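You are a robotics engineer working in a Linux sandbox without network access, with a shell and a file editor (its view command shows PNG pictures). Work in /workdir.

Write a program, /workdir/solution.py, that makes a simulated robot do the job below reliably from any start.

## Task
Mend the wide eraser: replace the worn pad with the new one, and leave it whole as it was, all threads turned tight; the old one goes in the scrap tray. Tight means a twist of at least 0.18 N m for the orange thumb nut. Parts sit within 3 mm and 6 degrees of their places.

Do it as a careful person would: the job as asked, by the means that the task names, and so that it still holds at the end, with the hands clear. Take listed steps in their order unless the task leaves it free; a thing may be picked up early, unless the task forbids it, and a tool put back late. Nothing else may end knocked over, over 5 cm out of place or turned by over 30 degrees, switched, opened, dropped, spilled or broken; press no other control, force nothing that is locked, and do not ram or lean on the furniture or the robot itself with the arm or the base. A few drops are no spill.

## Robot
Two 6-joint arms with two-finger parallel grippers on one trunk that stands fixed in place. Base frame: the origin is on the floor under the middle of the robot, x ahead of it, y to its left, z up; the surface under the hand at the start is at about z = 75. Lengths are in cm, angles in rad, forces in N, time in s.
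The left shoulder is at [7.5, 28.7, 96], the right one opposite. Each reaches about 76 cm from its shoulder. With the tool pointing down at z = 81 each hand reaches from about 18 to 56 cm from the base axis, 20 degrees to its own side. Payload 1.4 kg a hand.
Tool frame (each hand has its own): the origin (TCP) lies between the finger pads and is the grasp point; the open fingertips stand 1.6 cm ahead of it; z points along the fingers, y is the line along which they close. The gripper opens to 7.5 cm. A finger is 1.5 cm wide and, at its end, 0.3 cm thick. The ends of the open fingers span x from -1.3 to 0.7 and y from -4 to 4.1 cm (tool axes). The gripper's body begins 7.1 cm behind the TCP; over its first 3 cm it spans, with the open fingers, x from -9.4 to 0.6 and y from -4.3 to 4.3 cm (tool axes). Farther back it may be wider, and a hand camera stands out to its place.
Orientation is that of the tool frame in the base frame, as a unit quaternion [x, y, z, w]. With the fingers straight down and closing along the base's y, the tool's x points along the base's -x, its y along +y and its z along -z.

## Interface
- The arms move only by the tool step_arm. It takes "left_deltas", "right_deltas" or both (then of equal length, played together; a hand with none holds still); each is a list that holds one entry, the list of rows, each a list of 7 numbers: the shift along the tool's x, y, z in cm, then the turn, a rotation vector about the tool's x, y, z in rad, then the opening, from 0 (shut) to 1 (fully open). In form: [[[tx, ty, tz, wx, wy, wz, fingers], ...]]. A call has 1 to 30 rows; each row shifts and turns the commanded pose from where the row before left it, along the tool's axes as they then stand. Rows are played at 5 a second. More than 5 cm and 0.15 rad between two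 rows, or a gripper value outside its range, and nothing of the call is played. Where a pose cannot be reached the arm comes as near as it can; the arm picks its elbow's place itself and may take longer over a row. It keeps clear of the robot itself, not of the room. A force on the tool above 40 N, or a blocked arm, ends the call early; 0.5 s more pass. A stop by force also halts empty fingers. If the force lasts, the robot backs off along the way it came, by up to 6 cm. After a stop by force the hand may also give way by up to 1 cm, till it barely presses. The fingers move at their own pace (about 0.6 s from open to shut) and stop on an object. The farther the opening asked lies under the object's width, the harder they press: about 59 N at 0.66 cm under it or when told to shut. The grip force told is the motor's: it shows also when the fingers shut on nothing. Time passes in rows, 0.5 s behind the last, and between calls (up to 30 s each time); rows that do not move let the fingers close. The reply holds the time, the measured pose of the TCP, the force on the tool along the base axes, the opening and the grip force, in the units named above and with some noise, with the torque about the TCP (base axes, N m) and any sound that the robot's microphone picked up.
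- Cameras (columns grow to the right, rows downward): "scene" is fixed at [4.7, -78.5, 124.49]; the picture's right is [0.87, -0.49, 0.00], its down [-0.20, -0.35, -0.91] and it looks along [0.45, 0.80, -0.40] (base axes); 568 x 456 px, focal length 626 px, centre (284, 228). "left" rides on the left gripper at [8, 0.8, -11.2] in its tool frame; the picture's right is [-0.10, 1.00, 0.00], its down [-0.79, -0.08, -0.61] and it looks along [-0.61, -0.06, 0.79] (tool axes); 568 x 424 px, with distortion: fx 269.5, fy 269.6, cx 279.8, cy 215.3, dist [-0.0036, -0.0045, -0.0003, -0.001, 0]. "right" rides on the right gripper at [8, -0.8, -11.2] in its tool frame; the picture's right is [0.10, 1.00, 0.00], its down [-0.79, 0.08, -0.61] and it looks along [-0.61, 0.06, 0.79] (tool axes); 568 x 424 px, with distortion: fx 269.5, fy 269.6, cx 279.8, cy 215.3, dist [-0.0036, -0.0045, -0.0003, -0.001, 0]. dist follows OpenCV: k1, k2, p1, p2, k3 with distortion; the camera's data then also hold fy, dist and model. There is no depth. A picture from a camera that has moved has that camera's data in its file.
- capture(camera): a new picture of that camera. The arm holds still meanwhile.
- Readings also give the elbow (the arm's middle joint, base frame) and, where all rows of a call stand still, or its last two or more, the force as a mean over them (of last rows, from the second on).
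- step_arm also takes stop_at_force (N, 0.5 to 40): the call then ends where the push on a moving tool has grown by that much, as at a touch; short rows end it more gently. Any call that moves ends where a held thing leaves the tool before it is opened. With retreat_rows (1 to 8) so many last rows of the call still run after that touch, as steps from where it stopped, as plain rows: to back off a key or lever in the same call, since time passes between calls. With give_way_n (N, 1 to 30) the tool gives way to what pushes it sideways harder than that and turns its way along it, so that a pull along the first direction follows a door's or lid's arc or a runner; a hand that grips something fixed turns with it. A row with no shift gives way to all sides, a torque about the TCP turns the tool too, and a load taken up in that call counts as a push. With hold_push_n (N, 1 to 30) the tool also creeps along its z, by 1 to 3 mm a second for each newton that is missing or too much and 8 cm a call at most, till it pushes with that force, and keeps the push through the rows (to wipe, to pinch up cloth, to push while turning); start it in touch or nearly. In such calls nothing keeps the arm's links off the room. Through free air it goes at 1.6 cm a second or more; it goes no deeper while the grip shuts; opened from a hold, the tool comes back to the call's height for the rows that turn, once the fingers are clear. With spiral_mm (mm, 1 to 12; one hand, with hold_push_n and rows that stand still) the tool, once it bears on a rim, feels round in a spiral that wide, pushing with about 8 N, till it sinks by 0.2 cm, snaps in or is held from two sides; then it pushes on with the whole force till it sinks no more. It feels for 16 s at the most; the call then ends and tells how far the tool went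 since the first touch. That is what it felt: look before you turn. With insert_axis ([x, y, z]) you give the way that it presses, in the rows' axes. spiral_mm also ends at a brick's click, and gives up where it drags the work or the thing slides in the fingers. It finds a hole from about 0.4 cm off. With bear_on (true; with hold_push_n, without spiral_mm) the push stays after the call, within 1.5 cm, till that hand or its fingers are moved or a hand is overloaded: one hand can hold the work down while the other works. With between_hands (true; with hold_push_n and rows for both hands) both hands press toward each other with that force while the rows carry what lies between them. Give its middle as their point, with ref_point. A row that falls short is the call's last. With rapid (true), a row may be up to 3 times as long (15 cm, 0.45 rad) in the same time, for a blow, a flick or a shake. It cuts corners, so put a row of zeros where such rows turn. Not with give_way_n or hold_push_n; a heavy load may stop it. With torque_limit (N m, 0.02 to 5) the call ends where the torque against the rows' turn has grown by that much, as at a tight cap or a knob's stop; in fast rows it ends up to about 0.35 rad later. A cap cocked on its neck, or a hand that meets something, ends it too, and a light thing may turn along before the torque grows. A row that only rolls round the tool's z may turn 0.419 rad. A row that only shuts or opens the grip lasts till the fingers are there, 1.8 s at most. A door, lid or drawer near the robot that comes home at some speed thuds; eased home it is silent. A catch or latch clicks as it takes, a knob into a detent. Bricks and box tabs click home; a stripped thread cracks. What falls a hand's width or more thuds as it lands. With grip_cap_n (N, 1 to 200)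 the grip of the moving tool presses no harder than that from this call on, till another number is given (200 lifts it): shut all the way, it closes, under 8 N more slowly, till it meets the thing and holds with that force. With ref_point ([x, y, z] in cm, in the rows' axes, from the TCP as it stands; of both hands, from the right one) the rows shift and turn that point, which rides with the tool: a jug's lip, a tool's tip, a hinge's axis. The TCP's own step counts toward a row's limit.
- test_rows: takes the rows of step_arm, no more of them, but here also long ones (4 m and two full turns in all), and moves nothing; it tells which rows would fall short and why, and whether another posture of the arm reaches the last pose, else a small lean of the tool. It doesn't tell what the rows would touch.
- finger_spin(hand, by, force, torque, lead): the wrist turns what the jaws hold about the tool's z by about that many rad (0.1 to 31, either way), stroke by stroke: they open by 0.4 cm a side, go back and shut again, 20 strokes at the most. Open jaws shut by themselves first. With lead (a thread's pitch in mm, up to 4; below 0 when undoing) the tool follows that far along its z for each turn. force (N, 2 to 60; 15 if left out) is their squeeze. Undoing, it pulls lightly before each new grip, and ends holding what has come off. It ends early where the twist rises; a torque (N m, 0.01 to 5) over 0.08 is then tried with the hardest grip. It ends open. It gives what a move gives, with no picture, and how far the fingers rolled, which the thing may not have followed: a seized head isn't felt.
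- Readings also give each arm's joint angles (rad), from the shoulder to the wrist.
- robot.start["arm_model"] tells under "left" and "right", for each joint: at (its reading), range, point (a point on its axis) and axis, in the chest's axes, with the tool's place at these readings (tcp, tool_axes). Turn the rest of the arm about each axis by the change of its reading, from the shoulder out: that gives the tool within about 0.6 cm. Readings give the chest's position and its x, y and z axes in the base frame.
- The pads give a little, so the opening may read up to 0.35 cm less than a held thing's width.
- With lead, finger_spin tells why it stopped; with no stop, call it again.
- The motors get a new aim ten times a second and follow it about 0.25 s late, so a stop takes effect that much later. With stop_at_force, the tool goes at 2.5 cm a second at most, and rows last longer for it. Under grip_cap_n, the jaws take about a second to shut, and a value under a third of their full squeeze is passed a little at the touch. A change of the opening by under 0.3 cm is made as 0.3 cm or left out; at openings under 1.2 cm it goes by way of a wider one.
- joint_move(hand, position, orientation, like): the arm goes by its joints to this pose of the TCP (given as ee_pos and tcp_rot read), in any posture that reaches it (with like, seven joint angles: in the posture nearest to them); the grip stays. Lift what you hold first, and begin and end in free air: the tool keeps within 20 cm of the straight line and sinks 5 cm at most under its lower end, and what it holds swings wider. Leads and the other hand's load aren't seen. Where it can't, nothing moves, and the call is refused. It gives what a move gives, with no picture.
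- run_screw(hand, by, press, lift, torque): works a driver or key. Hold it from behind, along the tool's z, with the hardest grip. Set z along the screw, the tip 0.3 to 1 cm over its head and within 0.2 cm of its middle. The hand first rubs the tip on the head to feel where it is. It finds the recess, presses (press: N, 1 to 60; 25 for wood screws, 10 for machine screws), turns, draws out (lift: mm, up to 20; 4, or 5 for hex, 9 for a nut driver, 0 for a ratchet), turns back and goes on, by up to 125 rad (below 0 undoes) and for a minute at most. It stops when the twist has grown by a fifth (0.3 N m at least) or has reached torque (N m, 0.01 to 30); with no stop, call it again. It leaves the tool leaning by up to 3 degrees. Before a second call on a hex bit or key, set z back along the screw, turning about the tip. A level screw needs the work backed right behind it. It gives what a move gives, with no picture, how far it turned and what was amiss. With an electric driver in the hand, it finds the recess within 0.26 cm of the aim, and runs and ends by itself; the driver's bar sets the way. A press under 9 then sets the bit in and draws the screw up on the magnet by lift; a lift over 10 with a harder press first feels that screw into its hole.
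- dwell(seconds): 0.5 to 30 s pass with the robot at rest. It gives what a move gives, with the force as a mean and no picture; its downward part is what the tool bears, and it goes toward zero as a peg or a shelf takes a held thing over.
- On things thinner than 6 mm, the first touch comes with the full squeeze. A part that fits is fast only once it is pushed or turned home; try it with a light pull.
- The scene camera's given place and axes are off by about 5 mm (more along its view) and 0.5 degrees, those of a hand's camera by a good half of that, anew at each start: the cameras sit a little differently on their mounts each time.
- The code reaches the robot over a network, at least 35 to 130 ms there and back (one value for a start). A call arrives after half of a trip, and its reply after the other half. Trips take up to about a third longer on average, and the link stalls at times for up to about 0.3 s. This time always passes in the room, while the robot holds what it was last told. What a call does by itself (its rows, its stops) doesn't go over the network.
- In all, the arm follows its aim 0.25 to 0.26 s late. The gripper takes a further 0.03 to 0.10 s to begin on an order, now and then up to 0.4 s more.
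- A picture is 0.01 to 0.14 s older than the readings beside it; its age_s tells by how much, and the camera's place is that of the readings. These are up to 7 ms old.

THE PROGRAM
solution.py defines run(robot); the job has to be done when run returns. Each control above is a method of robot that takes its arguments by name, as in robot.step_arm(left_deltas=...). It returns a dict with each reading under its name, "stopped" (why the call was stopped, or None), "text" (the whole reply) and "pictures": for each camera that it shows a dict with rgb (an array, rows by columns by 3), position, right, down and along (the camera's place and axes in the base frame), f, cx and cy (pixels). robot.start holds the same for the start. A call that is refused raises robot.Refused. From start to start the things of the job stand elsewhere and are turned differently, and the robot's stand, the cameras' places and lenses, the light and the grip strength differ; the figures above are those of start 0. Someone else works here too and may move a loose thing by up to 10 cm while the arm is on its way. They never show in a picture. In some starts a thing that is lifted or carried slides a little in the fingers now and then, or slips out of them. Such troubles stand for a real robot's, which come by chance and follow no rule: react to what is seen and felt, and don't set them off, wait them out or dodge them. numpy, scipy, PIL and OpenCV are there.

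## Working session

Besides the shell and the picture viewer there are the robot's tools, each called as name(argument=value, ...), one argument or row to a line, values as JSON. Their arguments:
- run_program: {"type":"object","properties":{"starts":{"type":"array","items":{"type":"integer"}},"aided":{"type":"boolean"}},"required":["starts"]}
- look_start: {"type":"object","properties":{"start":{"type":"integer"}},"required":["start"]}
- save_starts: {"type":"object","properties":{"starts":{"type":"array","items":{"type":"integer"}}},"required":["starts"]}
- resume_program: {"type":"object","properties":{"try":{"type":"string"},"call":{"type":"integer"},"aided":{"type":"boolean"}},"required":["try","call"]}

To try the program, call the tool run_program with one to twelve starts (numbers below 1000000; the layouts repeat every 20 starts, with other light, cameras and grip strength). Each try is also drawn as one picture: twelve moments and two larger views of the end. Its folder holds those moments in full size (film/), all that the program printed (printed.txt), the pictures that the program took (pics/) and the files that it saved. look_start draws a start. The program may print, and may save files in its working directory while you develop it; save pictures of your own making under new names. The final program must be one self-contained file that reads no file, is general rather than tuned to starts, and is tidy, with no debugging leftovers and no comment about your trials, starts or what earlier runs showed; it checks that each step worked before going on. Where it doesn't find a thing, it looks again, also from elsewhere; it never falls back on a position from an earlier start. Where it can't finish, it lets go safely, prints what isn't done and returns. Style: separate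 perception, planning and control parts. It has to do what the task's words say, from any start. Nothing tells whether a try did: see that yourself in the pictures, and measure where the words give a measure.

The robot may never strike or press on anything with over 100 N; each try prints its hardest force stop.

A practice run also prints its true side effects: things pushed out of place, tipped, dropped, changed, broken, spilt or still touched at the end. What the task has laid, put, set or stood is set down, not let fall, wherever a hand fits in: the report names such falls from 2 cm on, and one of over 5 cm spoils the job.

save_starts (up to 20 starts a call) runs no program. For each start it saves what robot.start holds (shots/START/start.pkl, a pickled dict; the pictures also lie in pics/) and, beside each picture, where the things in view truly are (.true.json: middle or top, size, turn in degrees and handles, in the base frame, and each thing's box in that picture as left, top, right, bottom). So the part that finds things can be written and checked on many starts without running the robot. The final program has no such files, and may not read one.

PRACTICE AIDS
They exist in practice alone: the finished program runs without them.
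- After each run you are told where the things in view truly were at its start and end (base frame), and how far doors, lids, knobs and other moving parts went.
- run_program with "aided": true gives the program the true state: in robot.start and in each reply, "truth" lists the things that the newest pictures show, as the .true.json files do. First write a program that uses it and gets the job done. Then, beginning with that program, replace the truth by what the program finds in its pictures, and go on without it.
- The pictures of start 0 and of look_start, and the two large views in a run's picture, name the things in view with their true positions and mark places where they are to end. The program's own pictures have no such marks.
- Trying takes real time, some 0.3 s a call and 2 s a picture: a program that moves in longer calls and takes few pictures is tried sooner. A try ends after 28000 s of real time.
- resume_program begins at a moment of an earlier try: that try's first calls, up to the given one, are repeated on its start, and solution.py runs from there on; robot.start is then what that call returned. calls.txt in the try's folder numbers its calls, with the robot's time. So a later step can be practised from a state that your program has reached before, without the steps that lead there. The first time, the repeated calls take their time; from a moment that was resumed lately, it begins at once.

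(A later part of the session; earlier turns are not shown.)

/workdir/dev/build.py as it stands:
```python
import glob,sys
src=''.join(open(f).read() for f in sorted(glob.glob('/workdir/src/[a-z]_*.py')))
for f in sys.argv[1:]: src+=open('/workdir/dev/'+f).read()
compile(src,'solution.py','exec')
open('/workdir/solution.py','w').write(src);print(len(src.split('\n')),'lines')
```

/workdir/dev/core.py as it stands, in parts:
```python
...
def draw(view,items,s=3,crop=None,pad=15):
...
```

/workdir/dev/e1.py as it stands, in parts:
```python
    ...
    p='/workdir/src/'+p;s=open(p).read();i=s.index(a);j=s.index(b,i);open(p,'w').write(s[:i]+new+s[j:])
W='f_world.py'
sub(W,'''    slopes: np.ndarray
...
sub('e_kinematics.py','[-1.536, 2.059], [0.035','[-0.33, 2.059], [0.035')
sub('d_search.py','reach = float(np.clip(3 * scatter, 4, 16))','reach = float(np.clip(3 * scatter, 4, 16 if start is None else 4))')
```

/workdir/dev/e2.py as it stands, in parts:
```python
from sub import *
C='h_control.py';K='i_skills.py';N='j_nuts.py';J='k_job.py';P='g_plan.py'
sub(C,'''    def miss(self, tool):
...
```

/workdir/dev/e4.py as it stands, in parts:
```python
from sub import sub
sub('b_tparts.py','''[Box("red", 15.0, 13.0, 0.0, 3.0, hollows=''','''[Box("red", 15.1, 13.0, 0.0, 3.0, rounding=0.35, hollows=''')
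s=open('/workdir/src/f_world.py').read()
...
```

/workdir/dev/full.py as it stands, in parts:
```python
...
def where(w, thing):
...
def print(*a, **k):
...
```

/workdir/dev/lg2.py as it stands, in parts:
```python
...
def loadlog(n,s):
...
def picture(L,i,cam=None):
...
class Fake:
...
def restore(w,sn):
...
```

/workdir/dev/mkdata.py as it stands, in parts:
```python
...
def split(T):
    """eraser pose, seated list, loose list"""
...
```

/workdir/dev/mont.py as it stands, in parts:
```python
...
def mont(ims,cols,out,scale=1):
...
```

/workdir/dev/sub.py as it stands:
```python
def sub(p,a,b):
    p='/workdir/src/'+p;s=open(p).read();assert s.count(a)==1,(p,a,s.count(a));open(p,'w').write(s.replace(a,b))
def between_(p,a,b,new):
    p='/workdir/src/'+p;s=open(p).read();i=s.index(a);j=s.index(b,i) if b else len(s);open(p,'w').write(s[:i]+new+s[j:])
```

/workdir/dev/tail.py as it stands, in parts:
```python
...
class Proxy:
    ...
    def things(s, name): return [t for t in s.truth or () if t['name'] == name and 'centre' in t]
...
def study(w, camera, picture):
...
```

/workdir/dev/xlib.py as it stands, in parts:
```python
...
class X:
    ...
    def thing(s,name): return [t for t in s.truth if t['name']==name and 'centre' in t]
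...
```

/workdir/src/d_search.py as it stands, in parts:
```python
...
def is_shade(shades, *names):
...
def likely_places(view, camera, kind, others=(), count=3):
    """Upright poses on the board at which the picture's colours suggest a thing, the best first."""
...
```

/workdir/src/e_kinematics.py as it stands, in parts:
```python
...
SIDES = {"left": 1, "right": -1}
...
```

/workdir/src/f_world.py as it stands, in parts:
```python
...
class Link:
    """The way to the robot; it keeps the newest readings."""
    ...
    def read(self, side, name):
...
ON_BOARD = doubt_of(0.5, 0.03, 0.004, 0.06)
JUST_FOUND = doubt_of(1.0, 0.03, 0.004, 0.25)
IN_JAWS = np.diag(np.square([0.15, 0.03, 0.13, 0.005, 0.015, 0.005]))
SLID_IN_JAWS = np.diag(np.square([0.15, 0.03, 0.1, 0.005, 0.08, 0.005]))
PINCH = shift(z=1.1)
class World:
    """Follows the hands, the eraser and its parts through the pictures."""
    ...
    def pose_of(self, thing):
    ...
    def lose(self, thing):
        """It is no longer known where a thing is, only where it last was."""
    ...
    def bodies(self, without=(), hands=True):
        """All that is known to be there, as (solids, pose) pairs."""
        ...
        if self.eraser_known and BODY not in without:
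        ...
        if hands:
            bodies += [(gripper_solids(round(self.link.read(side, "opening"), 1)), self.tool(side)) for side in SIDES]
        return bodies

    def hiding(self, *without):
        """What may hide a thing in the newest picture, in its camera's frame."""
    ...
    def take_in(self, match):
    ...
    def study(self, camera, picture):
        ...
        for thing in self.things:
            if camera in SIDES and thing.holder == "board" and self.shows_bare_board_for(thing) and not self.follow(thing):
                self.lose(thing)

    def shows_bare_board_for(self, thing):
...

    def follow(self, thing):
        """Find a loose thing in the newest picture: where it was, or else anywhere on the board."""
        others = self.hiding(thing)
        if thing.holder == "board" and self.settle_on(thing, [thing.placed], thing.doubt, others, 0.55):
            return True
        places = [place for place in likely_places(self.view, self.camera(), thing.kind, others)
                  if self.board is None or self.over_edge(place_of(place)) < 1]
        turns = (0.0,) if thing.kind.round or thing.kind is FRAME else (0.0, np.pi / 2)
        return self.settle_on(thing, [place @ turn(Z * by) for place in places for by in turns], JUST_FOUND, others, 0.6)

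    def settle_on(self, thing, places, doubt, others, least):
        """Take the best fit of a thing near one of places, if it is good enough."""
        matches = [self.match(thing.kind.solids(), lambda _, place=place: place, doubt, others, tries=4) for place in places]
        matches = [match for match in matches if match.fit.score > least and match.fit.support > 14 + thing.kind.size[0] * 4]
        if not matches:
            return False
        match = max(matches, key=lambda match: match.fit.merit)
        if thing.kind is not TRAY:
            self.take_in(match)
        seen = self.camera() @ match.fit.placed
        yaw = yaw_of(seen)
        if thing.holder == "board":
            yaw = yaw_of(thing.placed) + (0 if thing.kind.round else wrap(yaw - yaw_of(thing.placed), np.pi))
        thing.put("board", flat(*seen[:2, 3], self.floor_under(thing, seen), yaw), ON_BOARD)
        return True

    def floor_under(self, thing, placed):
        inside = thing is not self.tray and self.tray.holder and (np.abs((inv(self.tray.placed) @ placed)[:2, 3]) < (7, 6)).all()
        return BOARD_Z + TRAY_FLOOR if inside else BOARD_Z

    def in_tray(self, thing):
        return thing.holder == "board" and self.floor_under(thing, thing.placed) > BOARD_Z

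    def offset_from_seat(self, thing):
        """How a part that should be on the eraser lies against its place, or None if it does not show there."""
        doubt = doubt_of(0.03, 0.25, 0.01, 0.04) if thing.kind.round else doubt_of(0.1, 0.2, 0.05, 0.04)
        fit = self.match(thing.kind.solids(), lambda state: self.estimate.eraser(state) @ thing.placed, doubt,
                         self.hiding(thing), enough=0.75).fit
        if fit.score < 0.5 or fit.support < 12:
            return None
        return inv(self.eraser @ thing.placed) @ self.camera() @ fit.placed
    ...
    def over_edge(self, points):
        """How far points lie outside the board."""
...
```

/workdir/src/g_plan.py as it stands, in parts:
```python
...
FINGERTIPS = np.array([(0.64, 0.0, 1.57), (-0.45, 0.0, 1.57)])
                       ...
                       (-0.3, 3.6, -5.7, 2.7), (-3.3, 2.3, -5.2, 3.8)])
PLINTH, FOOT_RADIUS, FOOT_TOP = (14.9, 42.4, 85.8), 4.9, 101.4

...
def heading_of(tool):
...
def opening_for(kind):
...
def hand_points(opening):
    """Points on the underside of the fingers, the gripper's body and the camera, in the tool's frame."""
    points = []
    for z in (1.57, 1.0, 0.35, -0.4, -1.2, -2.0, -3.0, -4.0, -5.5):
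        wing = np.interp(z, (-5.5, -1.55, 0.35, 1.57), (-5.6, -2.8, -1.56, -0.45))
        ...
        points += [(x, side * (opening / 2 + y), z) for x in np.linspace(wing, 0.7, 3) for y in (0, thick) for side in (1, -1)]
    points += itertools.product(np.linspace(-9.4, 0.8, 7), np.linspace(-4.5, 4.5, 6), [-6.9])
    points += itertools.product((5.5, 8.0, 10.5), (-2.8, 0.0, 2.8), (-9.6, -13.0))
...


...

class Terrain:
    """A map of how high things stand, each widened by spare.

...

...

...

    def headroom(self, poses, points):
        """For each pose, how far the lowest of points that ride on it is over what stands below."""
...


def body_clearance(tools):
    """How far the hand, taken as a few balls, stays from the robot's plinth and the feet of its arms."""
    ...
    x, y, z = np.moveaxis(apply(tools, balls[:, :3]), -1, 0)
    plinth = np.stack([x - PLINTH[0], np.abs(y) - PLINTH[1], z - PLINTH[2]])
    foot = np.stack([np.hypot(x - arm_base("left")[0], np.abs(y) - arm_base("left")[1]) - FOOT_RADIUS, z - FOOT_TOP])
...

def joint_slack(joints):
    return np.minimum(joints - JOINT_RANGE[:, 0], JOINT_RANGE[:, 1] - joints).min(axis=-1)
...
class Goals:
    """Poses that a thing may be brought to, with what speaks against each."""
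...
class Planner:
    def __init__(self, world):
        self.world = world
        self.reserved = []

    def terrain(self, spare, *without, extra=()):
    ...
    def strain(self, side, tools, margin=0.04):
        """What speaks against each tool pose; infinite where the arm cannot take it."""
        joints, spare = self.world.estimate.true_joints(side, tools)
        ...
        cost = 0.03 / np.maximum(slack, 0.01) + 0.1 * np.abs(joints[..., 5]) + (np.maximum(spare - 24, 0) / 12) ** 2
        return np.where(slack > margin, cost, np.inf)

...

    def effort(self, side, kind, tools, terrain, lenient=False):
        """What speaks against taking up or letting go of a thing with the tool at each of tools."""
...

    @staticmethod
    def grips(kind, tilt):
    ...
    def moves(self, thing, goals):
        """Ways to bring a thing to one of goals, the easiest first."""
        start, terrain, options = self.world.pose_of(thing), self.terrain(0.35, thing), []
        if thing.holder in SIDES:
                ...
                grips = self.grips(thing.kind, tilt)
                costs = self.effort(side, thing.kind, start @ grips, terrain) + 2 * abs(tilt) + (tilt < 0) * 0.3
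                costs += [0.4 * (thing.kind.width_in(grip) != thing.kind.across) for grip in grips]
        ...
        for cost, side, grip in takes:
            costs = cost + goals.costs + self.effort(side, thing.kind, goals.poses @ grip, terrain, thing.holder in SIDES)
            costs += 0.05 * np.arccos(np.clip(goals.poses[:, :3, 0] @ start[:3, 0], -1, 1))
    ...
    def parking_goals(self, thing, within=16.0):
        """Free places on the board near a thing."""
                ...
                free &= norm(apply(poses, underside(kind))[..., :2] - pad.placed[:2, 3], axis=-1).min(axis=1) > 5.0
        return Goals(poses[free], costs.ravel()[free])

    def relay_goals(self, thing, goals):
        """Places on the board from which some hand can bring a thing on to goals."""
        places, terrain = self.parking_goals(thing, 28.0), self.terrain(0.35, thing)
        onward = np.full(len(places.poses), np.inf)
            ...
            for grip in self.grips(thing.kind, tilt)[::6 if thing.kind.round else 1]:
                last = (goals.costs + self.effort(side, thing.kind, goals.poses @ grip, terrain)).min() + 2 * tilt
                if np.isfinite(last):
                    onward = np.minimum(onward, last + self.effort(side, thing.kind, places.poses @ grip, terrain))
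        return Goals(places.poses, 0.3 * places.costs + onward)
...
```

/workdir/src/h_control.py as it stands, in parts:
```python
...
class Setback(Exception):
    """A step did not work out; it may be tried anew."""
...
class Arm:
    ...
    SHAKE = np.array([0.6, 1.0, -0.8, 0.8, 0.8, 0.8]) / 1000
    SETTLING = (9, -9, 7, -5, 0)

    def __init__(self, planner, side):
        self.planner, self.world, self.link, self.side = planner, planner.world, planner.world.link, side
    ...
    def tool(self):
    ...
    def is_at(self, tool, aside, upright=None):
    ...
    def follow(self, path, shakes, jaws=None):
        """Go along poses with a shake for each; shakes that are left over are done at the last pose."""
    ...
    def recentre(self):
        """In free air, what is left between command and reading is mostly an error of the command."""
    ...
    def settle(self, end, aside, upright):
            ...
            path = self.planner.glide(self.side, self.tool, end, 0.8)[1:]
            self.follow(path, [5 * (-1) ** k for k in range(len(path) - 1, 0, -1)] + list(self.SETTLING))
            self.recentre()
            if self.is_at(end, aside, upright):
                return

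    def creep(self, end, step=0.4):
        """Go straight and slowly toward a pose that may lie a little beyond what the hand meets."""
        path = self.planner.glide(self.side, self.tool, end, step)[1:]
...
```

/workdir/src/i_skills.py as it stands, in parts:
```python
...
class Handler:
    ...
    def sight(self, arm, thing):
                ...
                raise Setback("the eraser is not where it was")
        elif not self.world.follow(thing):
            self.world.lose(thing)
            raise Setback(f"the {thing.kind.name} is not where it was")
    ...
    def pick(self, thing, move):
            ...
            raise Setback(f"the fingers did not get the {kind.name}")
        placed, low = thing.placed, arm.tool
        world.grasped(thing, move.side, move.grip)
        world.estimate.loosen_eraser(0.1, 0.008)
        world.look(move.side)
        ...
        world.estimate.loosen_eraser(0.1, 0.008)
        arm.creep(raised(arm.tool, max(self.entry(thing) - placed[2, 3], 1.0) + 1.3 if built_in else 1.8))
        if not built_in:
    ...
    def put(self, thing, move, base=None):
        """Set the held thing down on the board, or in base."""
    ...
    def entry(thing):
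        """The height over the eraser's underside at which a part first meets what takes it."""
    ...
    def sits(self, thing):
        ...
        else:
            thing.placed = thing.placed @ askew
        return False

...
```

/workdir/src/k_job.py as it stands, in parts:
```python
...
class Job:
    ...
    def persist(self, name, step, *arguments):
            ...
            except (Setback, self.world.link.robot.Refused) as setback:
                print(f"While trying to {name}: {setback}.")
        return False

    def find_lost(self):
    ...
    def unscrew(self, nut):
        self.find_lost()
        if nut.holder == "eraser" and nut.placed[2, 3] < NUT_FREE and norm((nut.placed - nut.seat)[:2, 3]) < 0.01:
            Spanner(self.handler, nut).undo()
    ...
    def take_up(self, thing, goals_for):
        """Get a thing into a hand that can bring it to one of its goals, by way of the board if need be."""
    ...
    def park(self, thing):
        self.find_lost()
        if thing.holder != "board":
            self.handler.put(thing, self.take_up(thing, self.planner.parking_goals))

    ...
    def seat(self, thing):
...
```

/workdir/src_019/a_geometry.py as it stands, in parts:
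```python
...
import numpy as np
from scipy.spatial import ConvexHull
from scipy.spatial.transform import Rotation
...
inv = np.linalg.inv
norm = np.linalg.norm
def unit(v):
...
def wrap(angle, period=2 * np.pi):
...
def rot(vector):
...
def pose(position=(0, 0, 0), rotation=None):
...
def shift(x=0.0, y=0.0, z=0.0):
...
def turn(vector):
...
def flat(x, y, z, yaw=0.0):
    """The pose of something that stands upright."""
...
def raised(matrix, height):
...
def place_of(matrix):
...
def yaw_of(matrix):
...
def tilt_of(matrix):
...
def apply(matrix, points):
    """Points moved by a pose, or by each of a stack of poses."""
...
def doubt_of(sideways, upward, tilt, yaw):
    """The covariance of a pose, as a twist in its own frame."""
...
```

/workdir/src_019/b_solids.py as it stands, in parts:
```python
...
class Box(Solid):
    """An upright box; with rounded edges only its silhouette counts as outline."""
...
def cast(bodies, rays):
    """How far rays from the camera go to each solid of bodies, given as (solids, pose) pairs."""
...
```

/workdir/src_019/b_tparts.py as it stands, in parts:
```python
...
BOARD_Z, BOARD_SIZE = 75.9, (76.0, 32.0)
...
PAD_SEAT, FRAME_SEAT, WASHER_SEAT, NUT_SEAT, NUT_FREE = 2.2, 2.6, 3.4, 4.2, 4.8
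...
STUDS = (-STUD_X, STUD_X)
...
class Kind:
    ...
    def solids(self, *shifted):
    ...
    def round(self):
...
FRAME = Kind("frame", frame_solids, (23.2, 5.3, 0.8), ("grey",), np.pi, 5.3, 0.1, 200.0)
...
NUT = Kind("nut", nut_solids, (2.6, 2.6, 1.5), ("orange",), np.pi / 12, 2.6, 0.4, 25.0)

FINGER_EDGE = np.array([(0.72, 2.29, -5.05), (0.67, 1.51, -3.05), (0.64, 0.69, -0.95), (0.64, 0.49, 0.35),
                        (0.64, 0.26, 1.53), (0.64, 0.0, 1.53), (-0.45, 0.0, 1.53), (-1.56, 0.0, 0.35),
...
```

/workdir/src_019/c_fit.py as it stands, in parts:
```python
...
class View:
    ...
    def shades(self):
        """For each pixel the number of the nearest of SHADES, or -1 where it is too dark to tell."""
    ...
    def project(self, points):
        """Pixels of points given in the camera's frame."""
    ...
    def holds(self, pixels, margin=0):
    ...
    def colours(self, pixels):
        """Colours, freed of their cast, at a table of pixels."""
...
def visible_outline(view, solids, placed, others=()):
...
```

```bash
cd /workdir/dev && cat > u6.py <<'E'
from lg2 import *
def dense(o):
    P=[]
    for z in np.arange(1.57,-5.6,-.25):
        wing=np.interp(z,(-5.5,-1.55,.35,1.57),(-5.6,-2.8,-1.56,-.45));th=np.interp(z,(-5.5,-.95,1.57),(2.4,.7,.3))
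        P+=[(x,s*(o/2+y),z) for x in np.linspace(wing,.7,14) for y in np.linspace(0,th,6) for s in(1,-1)]
    return np.array(P)
n=int(sys.argv[1])
for a in sys.argv[2:]:
    s,*idx=map(int,a.split(','));L,S=loadlog(n,s);w=World(Link(Fake(L)))
    for i in idx:
        j=max(k for (t,k) in S if k<i);restore(w,S[('after',j)][0]);w.link.reply=L[i][2];h=w.eye;T=w.tool(h);o=L[i][2][h+'_opening']
        near=min((t for t in w.things if t.holder),key=lambda t:norm((place_of(w.pose_of(t))-place_of(T@PINCH))))
        D=dense(o);ter=Planner(w).terrain(0,near);hr=np.array([ter.headroom(T,p[None]) for p in D[::3]])
        print(s,i,h,near.kind.name,near.holder,place_of(T),'hd %.2f tilt %.2f'%(heading_of(T),np.arccos(-T[2,2])),'tip',(apply(T,FINGERTIPS)[:,2]-BOARD_Z).min().round(2),'headroom %.2f'%hr.min(),D[::3][hr.argmin()],'F',L[i][2][h+'_wrist_force'],'T',L[i][2][h+'_torque'],'body %.1f'%body_clearance(T))
E
./py u6.py 20 1,280,282,293,295 34,349,353,354 30,575,578,588 20,336 37,495,498; grep -n "take off the first washer" -A18 ../runs/020_start1/log.txt | grep "crept\|pick" | cut -c1-150
```

```text
1 280 right washer board [ 21.03 -11.35  78.  ] hd 0.31 tilt 0.01 tip 0.53 headroom 0.52 [0.7  2.35 1.57] F [-0.2, 0.0, 3.6] T [-0.05, -0.12, -0.03] body 2.5
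1 282 right washer board [ 21.06 -11.32  77.72] hd 0.31 tilt 0.01 tip 0.24 headroom 0.22 [0.7  2.35 1.57] F [0.0, 0.2, 8.4] T [-0.17, -0.45, -0.04] body 2.2
1 293 right washer board [ 20.99 -11.19  77.74] hd 0.26 tilt 0.01 tip 0.26 headroom 0.25 [0.7  2.33 1.57] F [-0.1, -1.3, 5.3] T [-0.14, -0.32, 0.01] body 2.2
1 295 right washer board [ 21.05 -11.25  77.68] hd 0.26 tilt 0.01 tip 0.2 headroom 0.20 [0.7  2.33 1.57] F [-0.5, 0.7, 7.1] T [-0.18, -0.42, 0.0] body 2.2
34 349 right worn pad board [ 23.11 -38.94  99.92] hd -0.30 tilt 0.00 tip 22.45 headroom 17.68 [ 0.35 -3.97  1.57] F [0.4, 0.1, -0.5] T [0.0, -0.03, 0.0] body 10.5
34 353 right worn pad board [ 23.11 -38.94  99.92] hd -0.30 tilt 0.00 tip 22.45 headroom 17.68 [ 0.35 -3.97  1.57] F [0.6, -0.6, 0.3] T [-0.02, 0.03, -0.03] body 10.5
34 354 right worn pad board [ 23.11 -38.94  99.92] hd -0.30 tilt 0.00 tip 22.45 headroom 17.68 [ 0.35 -3.97  1.57] F [-0.2, 1.2, 0.9] T [0.03, 0.01, -0.01] body 10.5
30 575 right worn pad board [ 22.96 -39.1  100.  ] hd -0.30 tilt 0.00 tip 22.53 headroom 15.19 [-0.45 -3.81  1.57] F [0.4, -0.9, 0.5] T [-0.01, 0.01, 0.03] body 10.6
30 578 right worn pad board [ 22.96 -39.1  100.  ] hd -0.30 tilt 0.00 tip 22.53 headroom 15.19 [-0.45 -3.81  1.57] F [0.3, 0.1, 0.1] T [-0.03, 0.03, -0.01] body 10.6
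30 588 right worn pad board [ 22.96 -39.1  100.  ] hd -0.30 tilt 0.00 tip 22.53 headroom 15.19 [-0.45 -3.81  1.57] F [-0.6, -0.4, 0.2] T [0.0, -0.01, 0.0] body 10.6
20 336 right washer board [ 33.12 -15.34  77.72] hd 0.32 tilt 0.00 tip 0.25 headroom 0.25 [-0.45 -2.41  1.57] F [0.5, 1.1, 5.8] T [-0.1, -0.02, 0.04] body 8.8
37 495 right worn pad board [ 22.97 -38.91  99.94] hd -0.30 tilt 0.00 tip 22.47 headroom 14.58 [ 0.7  -4.    1.57] F [0.2, 0.5, -0.3] T [-0.01, 0.0, -0.01] body 10.4
37 498 right worn pad board [ 22.97 -38.91  99.94] hd -0.30 tilt 0.00 tip 22.47 headroom 14.58 [ 0.7  -4.    1.57] F [-1.0, -0.4, -0.4] T [-0.02, 0.01, 0.0] body 10.4
107- pick washer right tilt 0.00 hd 0.31 goal [ 20.44 -11.41  75.9 ]
113-   #184 crept miss [-0.04 -0.09 -0.16] F [1.3, 1.4, -1.3]
117- picked o 2.10 right est [ 26.38 -19.51] rel [-10.08   0.04   6.93] yaw -0.2 tilt 0.1 true [26.7, -19.8] yaw -102.0 tilt 0 z 6.9 rel [-10.04   0.1
120-   #188 crept miss [0.22 0.06 0.46] F [-1.0, -1.1, 4.6]
```

```bash
cd /workdir/dev && sed -i "s/h=w.eye;/h=[k for k in L[i][1] if k.endswith('deltas')][0].split('_')[0];/" u6.py; ./py u6.py 20 34,349,354 30,575,578,588 37,495,498; ./py ev.py 1 20,34,355 20,30,579 20,37,499 20,20,337 2>&1 | tail -3
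```

```text
34 349 left washer board [23.09 14.03 77.67] hd -0.69 tilt 0.00 tip 0.2 headroom 0.19 [-0.45 -2.37  1.57] F [1.2, 1.3, 5.4] T [-0.08, 0.12, 0.01] body 2.6
34 354 left washer board [23.05 13.98 77.7 ] hd -0.69 tilt 0.01 tip 0.23 headroom 0.22 [-0.45 -2.37  1.57] F [-1.1, 1.6, 7.4] T [-0.15, 0.01, 0.01] body 2.6
30 575 left nut board [36.52 21.88 78.51] hd -0.83 tilt 0.00 tip 1.03 headroom 1.03 [0.7  2.53 1.57] F [-1.5, 0.1, 5.2] T [-0.27, -0.04, -0.07] body 14.3
30 578 left nut board [36.51 21.79 78.38] hd -0.83 tilt 0.01 tip 0.9 headroom 0.88 [0.7  2.53 1.57] F [-2.9, 1.1, 14.7] T [-0.79, -0.14, -0.09] body 14.3
30 588 left nut board [36.52 21.9  77.99] hd -0.83 tilt 0.01 tip 0.52 headroom 0.33 [-4.49 -2.72 -3.93] F [-5.6, 2.6, 30.6] T [-1.75, -0.45, -0.26] body 14.1
37 495 left nut board [28.41 22.05 78.65] hd -0.51 tilt 0.01 tip 1.18 headroom 0.32 [-2.4  -2.91 -0.93] F [-2.1, 2.2, 6.2] T [-0.23, -0.08, 0.03] body 5.8
37 498 left nut board [28.38 22.01 78.48] hd -0.51 tilt 0.02 tip 1.01 headroom 0.18 [-2.4  -2.91 -0.93] F [-0.4, 1.1, 23.0] T [-0.88, -0.15, 0.0] body 5.7
    restore(w,S[('before',i)][0]);cam,P=picture(L,i)
              ~^^^^^^^^^^^^^^
KeyError: ('before', 337)
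```

View /workdir/v/a.png

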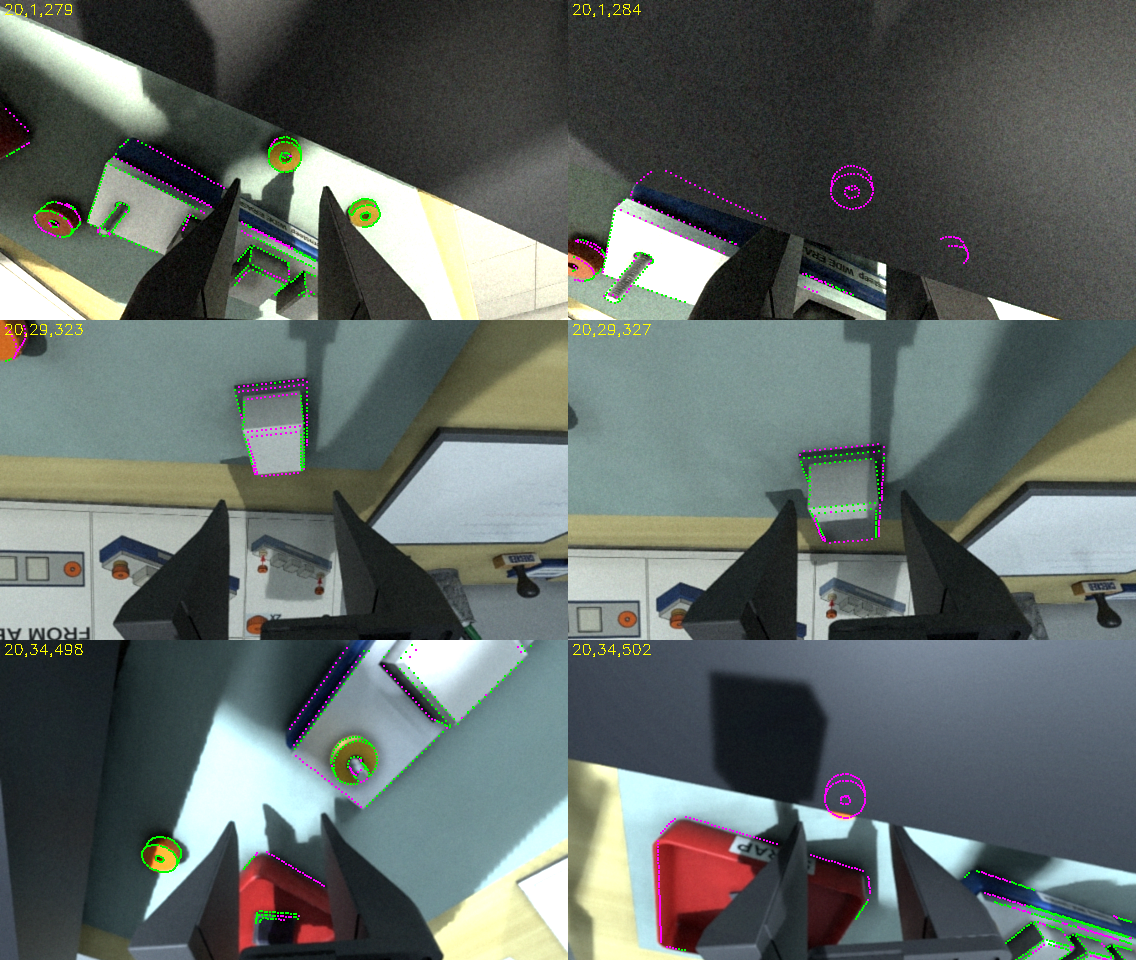

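```bash
cd /workdir/dev && sed -n 1,22p ../src/a_geometry.py && cat > e3.py <<'E'
from sub import *
C='h_control.py';K='i_skills.py';N='j_nuts.py';J='k_job.py';P='g_plan.py';W='f_world.py';D='d_search.py';B='b_tparts.py'
sub('a_geometry.py','from scipy.spatial import','from scipy.optimize import linprog\nfrom scipy.spatial import')
# plinth
sub(B,'''FINGER_EDGE = ''','''PLINTH_EDGE, PLINTH_TOP = 16.2, 86.1
PLINTH = [Box("unknown", 2 * PLINTH_EDGE, 88.0, BOARD_Z, PLINTH_TOP)]

FINGER_EDGE = ''')
sub(P,'PLINTH, FOOT_RADIUS, FOOT_TOP = (14.9','PLINTH_CORNER, FOOT_RADIUS, FOOT_TOP = (14.9')
sub(P,'x - PLINTH[0], np.abs(y) - PLINTH[1], z - PLINTH[2]','x - PLINTH_CORNER[0], np.abs(y) - PLINTH_CORNER[1], z - PLINTH_CORNER[2]')
sub(W,'''self.tool(side)) for side in SIDES]
''','''self.tool(side)) for side in SIDES]
            bodies.append((PLINTH, np.eye(4)))
''')
# terrain moves to perception
s=open('/workdir/src/'+P).read();i=s.index('class Terrain:');j=s.index('def body_clearance');ter=s[i:j];open('/workdir/src/'+P,'w').write(s[:i]+s[j:])
k=ter.index('    def headroom')
ter=ter[:k]+'''    def under(self, points):
        cells = np.clip(np.round((points[..., :2] - self.CORNER) / self.STEP), 0, np.array(self.heights.shape[::-1]) - 1).astype(int)
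        return self.heights[cells[..., 1], cells[..., 0]]

    def headroom(self, poses, points):
        """For each pose, how far the lowest of points that ride on it is over what stands below."""
        moved = apply(poses, points)
        return (moved[..., 2] - self.under(moved)).min(axis=-1)

    def resting(self, place, sole):
        """The pose at which a thing comes to rest that is let down at a place on the board; None on the bare board."""
        floor = self.under(apply(place, sole)) - BOARD_Z
        if floor.max() < 0.2:
            return None
        plane = np.column_stack([np.ones(len(sole)), sole[:, :2]])
        height, ahead, aside = linprog([1, 0, 0], -plane, -floor, bounds=[(0, None), (-0.8, 0.8), (-0.8, 0.8)]).x
        return place @ pose(Z * height, rot(np.arctan([aside, -ahead, 0.0])))


def sole_of(kind):
    """Points all over a thing's underside, without its holes."""
    xs, ys = (np.linspace(0.15 - size / 2, size / 2 - 0.15, int(size / 0.4)) for size in kind.size[:2])
    points = np.array(list(itertools.product(xs, ys, [0.0])))
    return points[np.isfinite(cast([(kind.solids(), shift(z=500))], unit(points + 500 * Z)).min(axis=0))]


def likely_perches(view, camera, kind, terrain, last, count=30):
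    """Poses near last in which a fallen part may lie on or against other things, judged by the picture's colours."""
    sole, steps = sole_of(kind), 0.7 * (np.arange(-14, 15) if kind.round else np.arange(-6, 7))
    yaws = yaw_of(last) + np.array([0.0] if kind.round else [-1.0, 0.0, 1.0]) * min(2.5 / kind.size[0], 0.4)
    poses = [terrain.resting(flat(last[0, 3] + x, last[1, 3] + y, BOARD_Z, yaw), sole) for x, y, yaw in itertools.product(steps, steps, yaws)]
    rated = []
    for placed in (placed for placed in poses if placed is not None):
        pixels = view.project(apply(inv(camera) @ placed, np.vstack([sole + Z * share * kind.size[2] for share in (0.1, 0.9)])))
        pixels = pixels[view.holds(pixels)]
        if len(pixels) > len(sole):
            rated.append((is_shade(view.shades[tuple(pixels.astype(int).T[::-1])], *kind.shades).mean(), placed))
    return [placed for share, placed in sorted(rated, key=lambda entry: -entry[0])[:count] if share > 0.3]
'''
open('/workdir/src/'+D,'a').write('\n\n'+ter)
sub(W,'''IN_JAWS = np.diag''','''PERCHED = doubt_of(0.4, 0.25, 0.1, 0.08)
IN_JAWS = np.diag''') if False else None
sub(W,'''JUST_FOUND = doubt_of(1.0, 0.03, 0.004, 0.25)
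''','''JUST_FOUND = doubt_of(1.0, 0.03, 0.004, 0.25)
PERCHED = doubt_of(0.4, 0.25, 0.1, 0.08)
''')
between_(W,'    def follow(self, thing):','    def floor_under(','''    def follow(self, thing):
        """Find a loose thing in the newest picture: where it was, or else anywhere.

        Tells whether it shows; None means that its place is hidden."""
        kind, others = thing.kind, self.hiding(thing)

        def best(places, doubt, least, tries=4):
            matches = [self.match(kind.solids(), lambda _, place=place: place, doubt, others, tries=tries) for place in places]
            matches = [match for match in matches if match.fit.score >= least and match.fit.support > 14 + 4 * kind.size[0]]
            return max(matches, key=lambda match: match.fit.merit, default=None)

        def better(least):
            return max(least, match.fit.score + 0.1 if match else 0)

        match = best([thing.placed], thing.doubt, 0.0) if thing.holder == "board" else None
        if thing.holder == "board" and not match:
            return None
        if not match or match.fit.score < 0.55:
            match = best(self.places_for(thing, others), JUST_FOUND, better(0.56)) or match
        if thing.holder is None and thing.placed is not None and thing is not self.tray and (not match or match.fit.score < 0.7):
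            perch = best(self.perches_for(thing), PERCHED, 0.3, 0)
            match = perch and best([self.camera() @ perch.fit.placed], PERCHED, better(0.52), 8) or match
        if not match or match.fit.score < 0.42:
            return False
        self.note_place(thing, match)
        return True

    def places_for(self, thing, others):
        places = likely_places(self.view, self.camera(), thing.kind, others)
        turns = (0.0,) if thing.kind.round or thing.kind is FRAME else (0.0, np.pi / 2)
        return [place @ turn(Z * by) for place in places for by in turns if self.over_edge(place_of(place)) < 1]

    def perches_for(self, thing):
        terrain = Terrain(self.bodies([thing], hands=False), None, 0.0)
        height = NUT_FREE if thing.kind is NUT else thing.seat[2, 3]
        seats = [self.eraser @ shift(x, 0, height) for x in (STUDS if thing.kind.round else [thing.seat[0, 3]])]
        return seats + likely_perches(self.view, self.camera(), thing.kind, terrain, thing.placed)

    def note_place(self, thing, match):
        if thing is not self.tray and match.fit.score > 0.55:
            self.take_in(match)
        seen = self.camera() @ match.fit.placed
        if thing.placed is not None:
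            change = yaw_of(seen) - yaw_of(thing.placed)
            seen = seen @ turn(Z * ((0 if thing.kind.round else wrap(change, np.pi)) - change))
        floor = self.floor_under(thing, seen)
        if thing is self.tray or self.eye not in SIDES or seen[2, 3] < floor + 0.6 and tilt_of(seen) < 0.12:
            thing.put("board", flat(*seen[:2, 3], floor, yaw_of(seen)), ON_BOARD)
        else:
            thing.put("board", seen, PERCHED)

''')
sub(W,'''    def in_tray(self, thing):
        return thing.holder == "board" and self.floor_under(thing, thing.placed) > BOARD_Z
''','''    def lies_flat(self, thing):
        return thing.holder == "board" and thing.doubt is not PERCHED

    def in_tray(self, thing):
        return self.lies_flat(thing) and self.floor_under(thing, thing.placed) > BOARD_Z
''')
sub(W,'and self.shows_bare_board_for(thing) and not self.follow(thing):','and self.shows_bare_board_for(thing) and self.follow(thing) is False:')
sub(K,'elif not self.world.follow(thing):','elif self.world.follow(thing) is False:')
sub(K,'        if not self.world.follow(thing):\n','        if self.world.follow(thing) is False:\n')
sub(K,'            thing.placed = thing.placed @ askew\n','            thing.put("board", self.world.pose_of(thing) @ askew, PERCHED)\n')
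sub(K,'''        placed, low = thing.placed, arm.tool
''','''        placed, low = thing.placed, arm.tool
        lift = 1.8 if world.lies_flat(thing) else max(BOARD_Z + self.entry(thing) - world.pose_of(thing)[2, 3], 1.0) + 1.3
''')
sub(K,'max(self.entry(thing) - placed[2, 3], 1.0) + 1.3 if built_in else 1.8))','lift))')
sub(J,'''        if thing.holder != "board":
            self.handler.put(thing, self.take_up(thing, self.planner.parking_goals))''','''        if not self.world.lies_flat(thing):
            self.handler.put(thing, self.take_up(thing, self.planner.parking_goals))''')
sub(J,' and norm((nut.placed - nut.seat)[:2, 3]) < 0.01:',':')
sub(J,'''                print(f"While trying to {name}: {setback}.")
''','''                print(f"While trying to {name}: {setback}.")
                self.planner.mishaps += [(side, self.world.tool(side)) for side in SIDES]
''')
# hand model
between_(P,'    for z in (1.57, 1.0,','    points += itertools.product(np.linspace(-9.4','''    for back in (*np.arange(0, 5.7, 0.4), 7.0):
        wing, thick = -0.5 - 0.9 * back, 0.3 + 0.3 * back
        rim = [(wing, y) for y in np.linspace(0, thick, 2 + int(thick / 0.6))] + [(x, y) for x in (wing / 2, 0.7) for y in (0, thick)]
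        points += [(x, side * (opening / 2 + y), 1.57 - back) for x, y in rim for side in (1, -1)]
''')
sub(P,'''        self.reserved = []
''','''        self.reserved, self.mishaps = [], []
''')
sub(P,'''        return np.where(slack > margin''','''        for mishap in (tool for hand, tool in self.mishaps if hand == side):
            apart, turned = norm(tools[..., :2, 3] - mishap[:2, 3], axis=-1), norm(tools[..., :3, :3] - mishap[:3, :3], axis=(-2, -1))
            cost = cost + 0.6 * np.exp(-(apart / 3) ** 2 - (turned / 0.6) ** 2)
        return np.where(slack > margin''')
sub(P,'"""What speaks against each tool pose; infinite','"""What speaks against each tool pose, earlier mishaps there too; infinite')
between_(P,'    def effort(','    @staticmethod','''    def effort(self, side, kind, tools, terrains, lenient=False):
        """What speaks against taking up or letting go of a thing with the tool at each of tools."""
        margin, graze = (0.0, 0.45) if lenient else (0.04, 0.03)
        costs = self.strain(side, tools, margin) + 0.5 * self.strain(side, raised(tools, 4.5), margin) + 2.0 * is_blinded(tools)
        for terrain, opening, cost in ((terrains[0], kind.across, np.inf), (terrains[0], opening_for(kind), np.inf),
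                                       (terrains[1], opening_for(kind), 0.5)):
            usable = np.flatnonzero(np.isfinite(costs))
            costs[usable[terrain.headroom(tools[usable], hand_points(opening)) < -graze]] += cost
        return costs

    def terrains(self, thing):
        """What a hand at a thing must keep clear of, and what it had better."""
        return self.terrain(0.35, thing), self.terrain(1.1, thing)

''')
sub(P,'''def joint_slack(''','''def is_blinded(tools):
    """Whether the plinth hides from a hand's camera what lies at its fingertips."""
    tip, camera = np.moveaxis(apply(tools, [(1.5, 0.0, 1.8), (8.0, 0.0, -11.2)]), -2, 0)
    share = np.clip((PLINTH_TOP - tip[..., 2]) / (camera[..., 2] - tip[..., 2]), 0, 1)
    return tip[..., 0] + share * (camera[..., 0] - tip[..., 0]) < PLINTH_EDGE + 0.7


def joint_slack(''')
sub(P,'start, terrain, options = self.world.pose_of(thing), self.terrain(0.35, thing), []','start, terrains, options = self.world.pose_of(thing), self.terrains(thing), []')
sub(P,'start @ grips, terrain)','start @ grips, terrains)')
sub(P,'goals.poses @ grip, terrain, thing.holder','goals.poses @ grip, terrains, thing.holder')
sub(P,'places, terrain = self.parking_goals(thing, 28.0), self.terrain(0.35, thing)','places, terrains = self.parking_goals(thing, 28.0), self.terrains(thing)')
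sub(P,'goals.poses @ grip, terrain)).min()','goals.poses @ grip, terrains)).min()')
sub(P,'places.poses @ grip, terrain))','places.poses @ grip, terrains))')
sub(P,'return Goals(poses[free], costs.ravel()[free])','return Goals(poses[free], costs.ravel()[free] + 0.06 * np.maximum(PLINTH_EDGE + 10 - poses[free, 0, 3], 0))')
sub(C,'''list(self.SETTLING))
            self.recentre()
            if self.is_at''','''list(self.SETTLING))
            if self.link.read(self.side, "wrist_force")[2] > self.TOUCH:
                if self.is_at(end, 0.6, 0.35):
                    return
                raise Setback(f"the {self.side} hand has met something")
            self.recentre()
            if self.is_at''')
sub(C,'''    SETTLING = (9, -9, 7, -5, 0)
''','''    SETTLING = (9, -9, 7, -5, 0)
    TOUCH = 4.5
''')
E
./py e3.py; ./py plan.py 0 1 2 3 4 5 6 7 8 9 > /tmp/p1.txt & cd /workdir/dev; sleep 2; ./py plan.py 10 11 12 13 14 15 16 17 18 19 > /tmp/p2.txt; wait; cat /tmp/p1.txt /tmp/p2.txt | sed 's/0\.00//g'
```

```text
import copy
import functools
import itertools
import re
from dataclasses import dataclass

import cv2
import numpy as np
from scipy.spatial import ConvexHull
from scipy.spatial.transform import Rotation

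# ======================================================================================
# Geometry: poses are 4 x 4 matrices, lengths are in cm and angles in rad
# ======================================================================================

X, Y, Z = np.eye(3)
inv = np.linalg.inv
norm = np.linalg.norm


def unit(v):
    return v / np.maximum(norm(v, axis=-1, keepdims=True), 1e-12)
0 res1 [l 0.17 3.8] nL wL [r  4.0] nR wR fR0.17 oR0.17 pL0.33 fR0.17 wR nR wL nL 2s
1 res1 [r  4.0] nR wL [r  3.4] nR wR fR oR pL fR wR nR wL nR 2s
2 res1 [l  4.0] nL wL [l 0.17 3.8] nL0.17 wL0.17 fL oL0.48 pL fL wL0.17 nL wL nL 2s
3 res1 [l  4.0] nL wL [r  4.0] nR wR fL oR0.17 pL fL wR nR wL nL 2s
4 res1 [l  4.0] nL wL [r  4.0] nR wR fL oR0.33 pL fL wR nR wL nL 2s
5 res1 [l  4.0] nL wL [r  4.0] nR wR fR0.17 oR pR fR0.17 wR nR wL nL 2s
6 res1 [l  4.0] nL wL [r  4.0] nR wR fL oR0.33 pL fL wR nR wL nL 2s
7 res1 [l  4.0] nL wL [l  2.5] nR wL fR0.17 oR0.17 pL0.17 fR0.17 wL nR wL nL 2s
8 res1 [l 0.17 3.8] nL0.17 wL [r  4.0] nR wR fR oR pL0.48 fR wR nR wL nL 2s
9 res1 [l 0.62 2.2] nL0.48 wR0.48 [r  4.0] nR wR fR0.17 oR0.17 relayL0.48 pR0.48 fR0.17 wR nR wR0.48 nL0.48 2s
10 res1 [l  4.0] nL wL [l 0.48 2.4] nL0.33 wL0.33 fL oL0.62 pL fL wL0.33 nL0.33 wL nL 2s
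11 res1 [r 0.33 2.6] nR0.33 wR0.48 [r  4.0] nR wR fR oR pR fR wR nR wR0.48 nR0.33 2s
12 res1 [l  4.0] nL wL [r  4.0] nR wR fL oR0.17 pL fL wR nR wL nL 2s
13 res1 [l  4.0] nL wL [l  4.0] nR wL fL oR0.17 pL fL wL nR wL nL 3s
14 res1 [l  4.0] nL wL [r  3.1] nL wR fR oR pL fR wR nL wL nL 2s
15 res1 [r  4.0] nL wL [r  4.0] nR wR0.17 fR oR pL0.17 fR wR0.17 nR wL nL 2s
16 res1 [l -0.33 2.1] nL0.17 wL0.17 [l  4.0] nL wL fL oL pL fL wL nL wL0.17 nL0.17 2s
17 res1 [l  4.0] nL wL [l 0.17 3.8] nL0.17 wL0.33 fL oL0.62 pL fL wL0.33 nL0.17 wL nL 2s
18 res1 [l  4.0] nL wL [r 0.17 3.8] nR wL0.33 fL oR pL fL wL0.33 nR wL nL 2s
19 res1 [l  4.0] nL wL [l  4.0] nL wL0.17 fL oL0.48 pL fL wL nL wL nL 2s
```

```bash
cd /workdir/dev && cat > fo.py <<'E'
from lg2 import *
_m=World.match
def match(w,*a,**k):
    m=_m(w,*a,**k);F.append((round(m.fit.score,2),int(m.fit.support)));return m
World.match=match;F=[];ims=[]
for a in sys.argv[1:]:
    n,s,i,k,*lost=map(int,a.split(','));L,S=loadlog(n,s);w=World(Link(Fake(L)));restore(w,S[('before',i)][0]);t=w.things[k]
    if lost: w.lose(t)
    w.study(*picture(L,i));F.clear();t0=time.time();r=w.follow(t);rel=inv(w.eraser)@w.pose_of(t)
    print(a,t.kind.name,r,len(F),' '.join('%.2f/%d'%f for f in F[:1]+sorted(F)[::-1][:4]),'rel',place_of(rel),'tilt %.2f'%tilt_of(rel),'%.1fs'%(time.time()-t0))
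    pl=inv(w.camera())@w.pose_of(t);ims.append(lab(draw(w.view,[(visible_outline(w.view,t.kind.solids(),pl,w.hiding(t)),pl)],1,crop=(0,0,568,320)),a))
mont(ims,2,'/workdir/v/a.png')
E
./py fo.py 20,1,284,2 20,29,327,8 20,34,502,0 20,34,498,0 20,1,287,6,1 20,1,287,8,1 20,34,506,1,1 20,34,498,2,1; ./py dry.py 9 1
```

```text
20,1,284,2 washer None 1 0.00/0 0.00/0 rel [-2.9   7.76  0.  ] tilt 0.00 0.0s
20,29,327,8 new pad True 7 0.49/102 0.49/102 0.49/102 0.34/92 0.16/110 rel [29.24  3.57  0.  ] tilt 0.00 0.6s
20,34,502,0 nut None 1 0.00/0 0.00/0 rel [-24.18   5.58   0.  ] tilt 0.00 0.0s
20,34,498,0 nut True 1 0.90/81 0.90/81 rel [-24.18   5.5    0.  ] tilt 0.00 0.0s
20,1,287,6,1 frame True 32 0.58/215 0.58/217 0.58/215 0.43/254 0.42/282 rel [-0.01  0.03  2.67] tilt 0.11 3.0s
20,1,287,8,1 new pad True 32 0.81/59 0.81/59 0.80/60 0.60/90 0.58/90 rel [-0.04  0.12  2.36] tilt 0.01 1.7s
20,34,506,1,1 nut True 3 0.89/83 0.89/83 0.57/60 0.56/60 rel [-24.05   5.47   0.  ] tilt 0.00 0.2s
20,34,498,2,1 washer True 10 0.29/33 0.89/63 0.87/64 0.57/63 0.57/63 rel [-9.93  0.01  3.49] tilt 0.02 0.5s
The eraser is mended.
9 t 822 calls 409 pics 172 cpu 9
The eraser is mended.
1 t 784 calls 377 pics 154 cpu 8
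```

```bash
cd /workdir/dev && sed -i 's/PERCHED = doubt_of(0.4, 0.25, 0.1, 0.08)/PERCHED = doubt_of(0.4, 0.25, 0.07, 0.08)/' ../src/f_world.py && ./py build.py tail.py full.py && cat > rep.py <<'E'
import sys,glob,re
n=int(sys.argv[1])
for d in sorted(glob.glob('/workdir/runs/%03d_*'%n)):
    L=open(d+'/log.txt').read().split('\n');last=[l for l in L if l.startswith('==')][-1];k=0
    print(d.split('_')[-1],last[3:14],'unclear',sum(' look ' in l and ' False E' in l and not '/0 ' in l for l in L),'finds',sum(l.startswith(' find') for l in L),'TW',*[l[7:] for l in L if l.startswith(' TWIST') and '0.000' not in l])
    for i,l in enumerate(L):
        if re.search(r'^!!|step_arm:|LOSE|CAME|Traceback|DROP',l) and 'is mended' not in l and k<int((sys.argv+[5])[2]): k+=1;print('   ',i+1,l[:150])
E
```

```text
2339 lines
```

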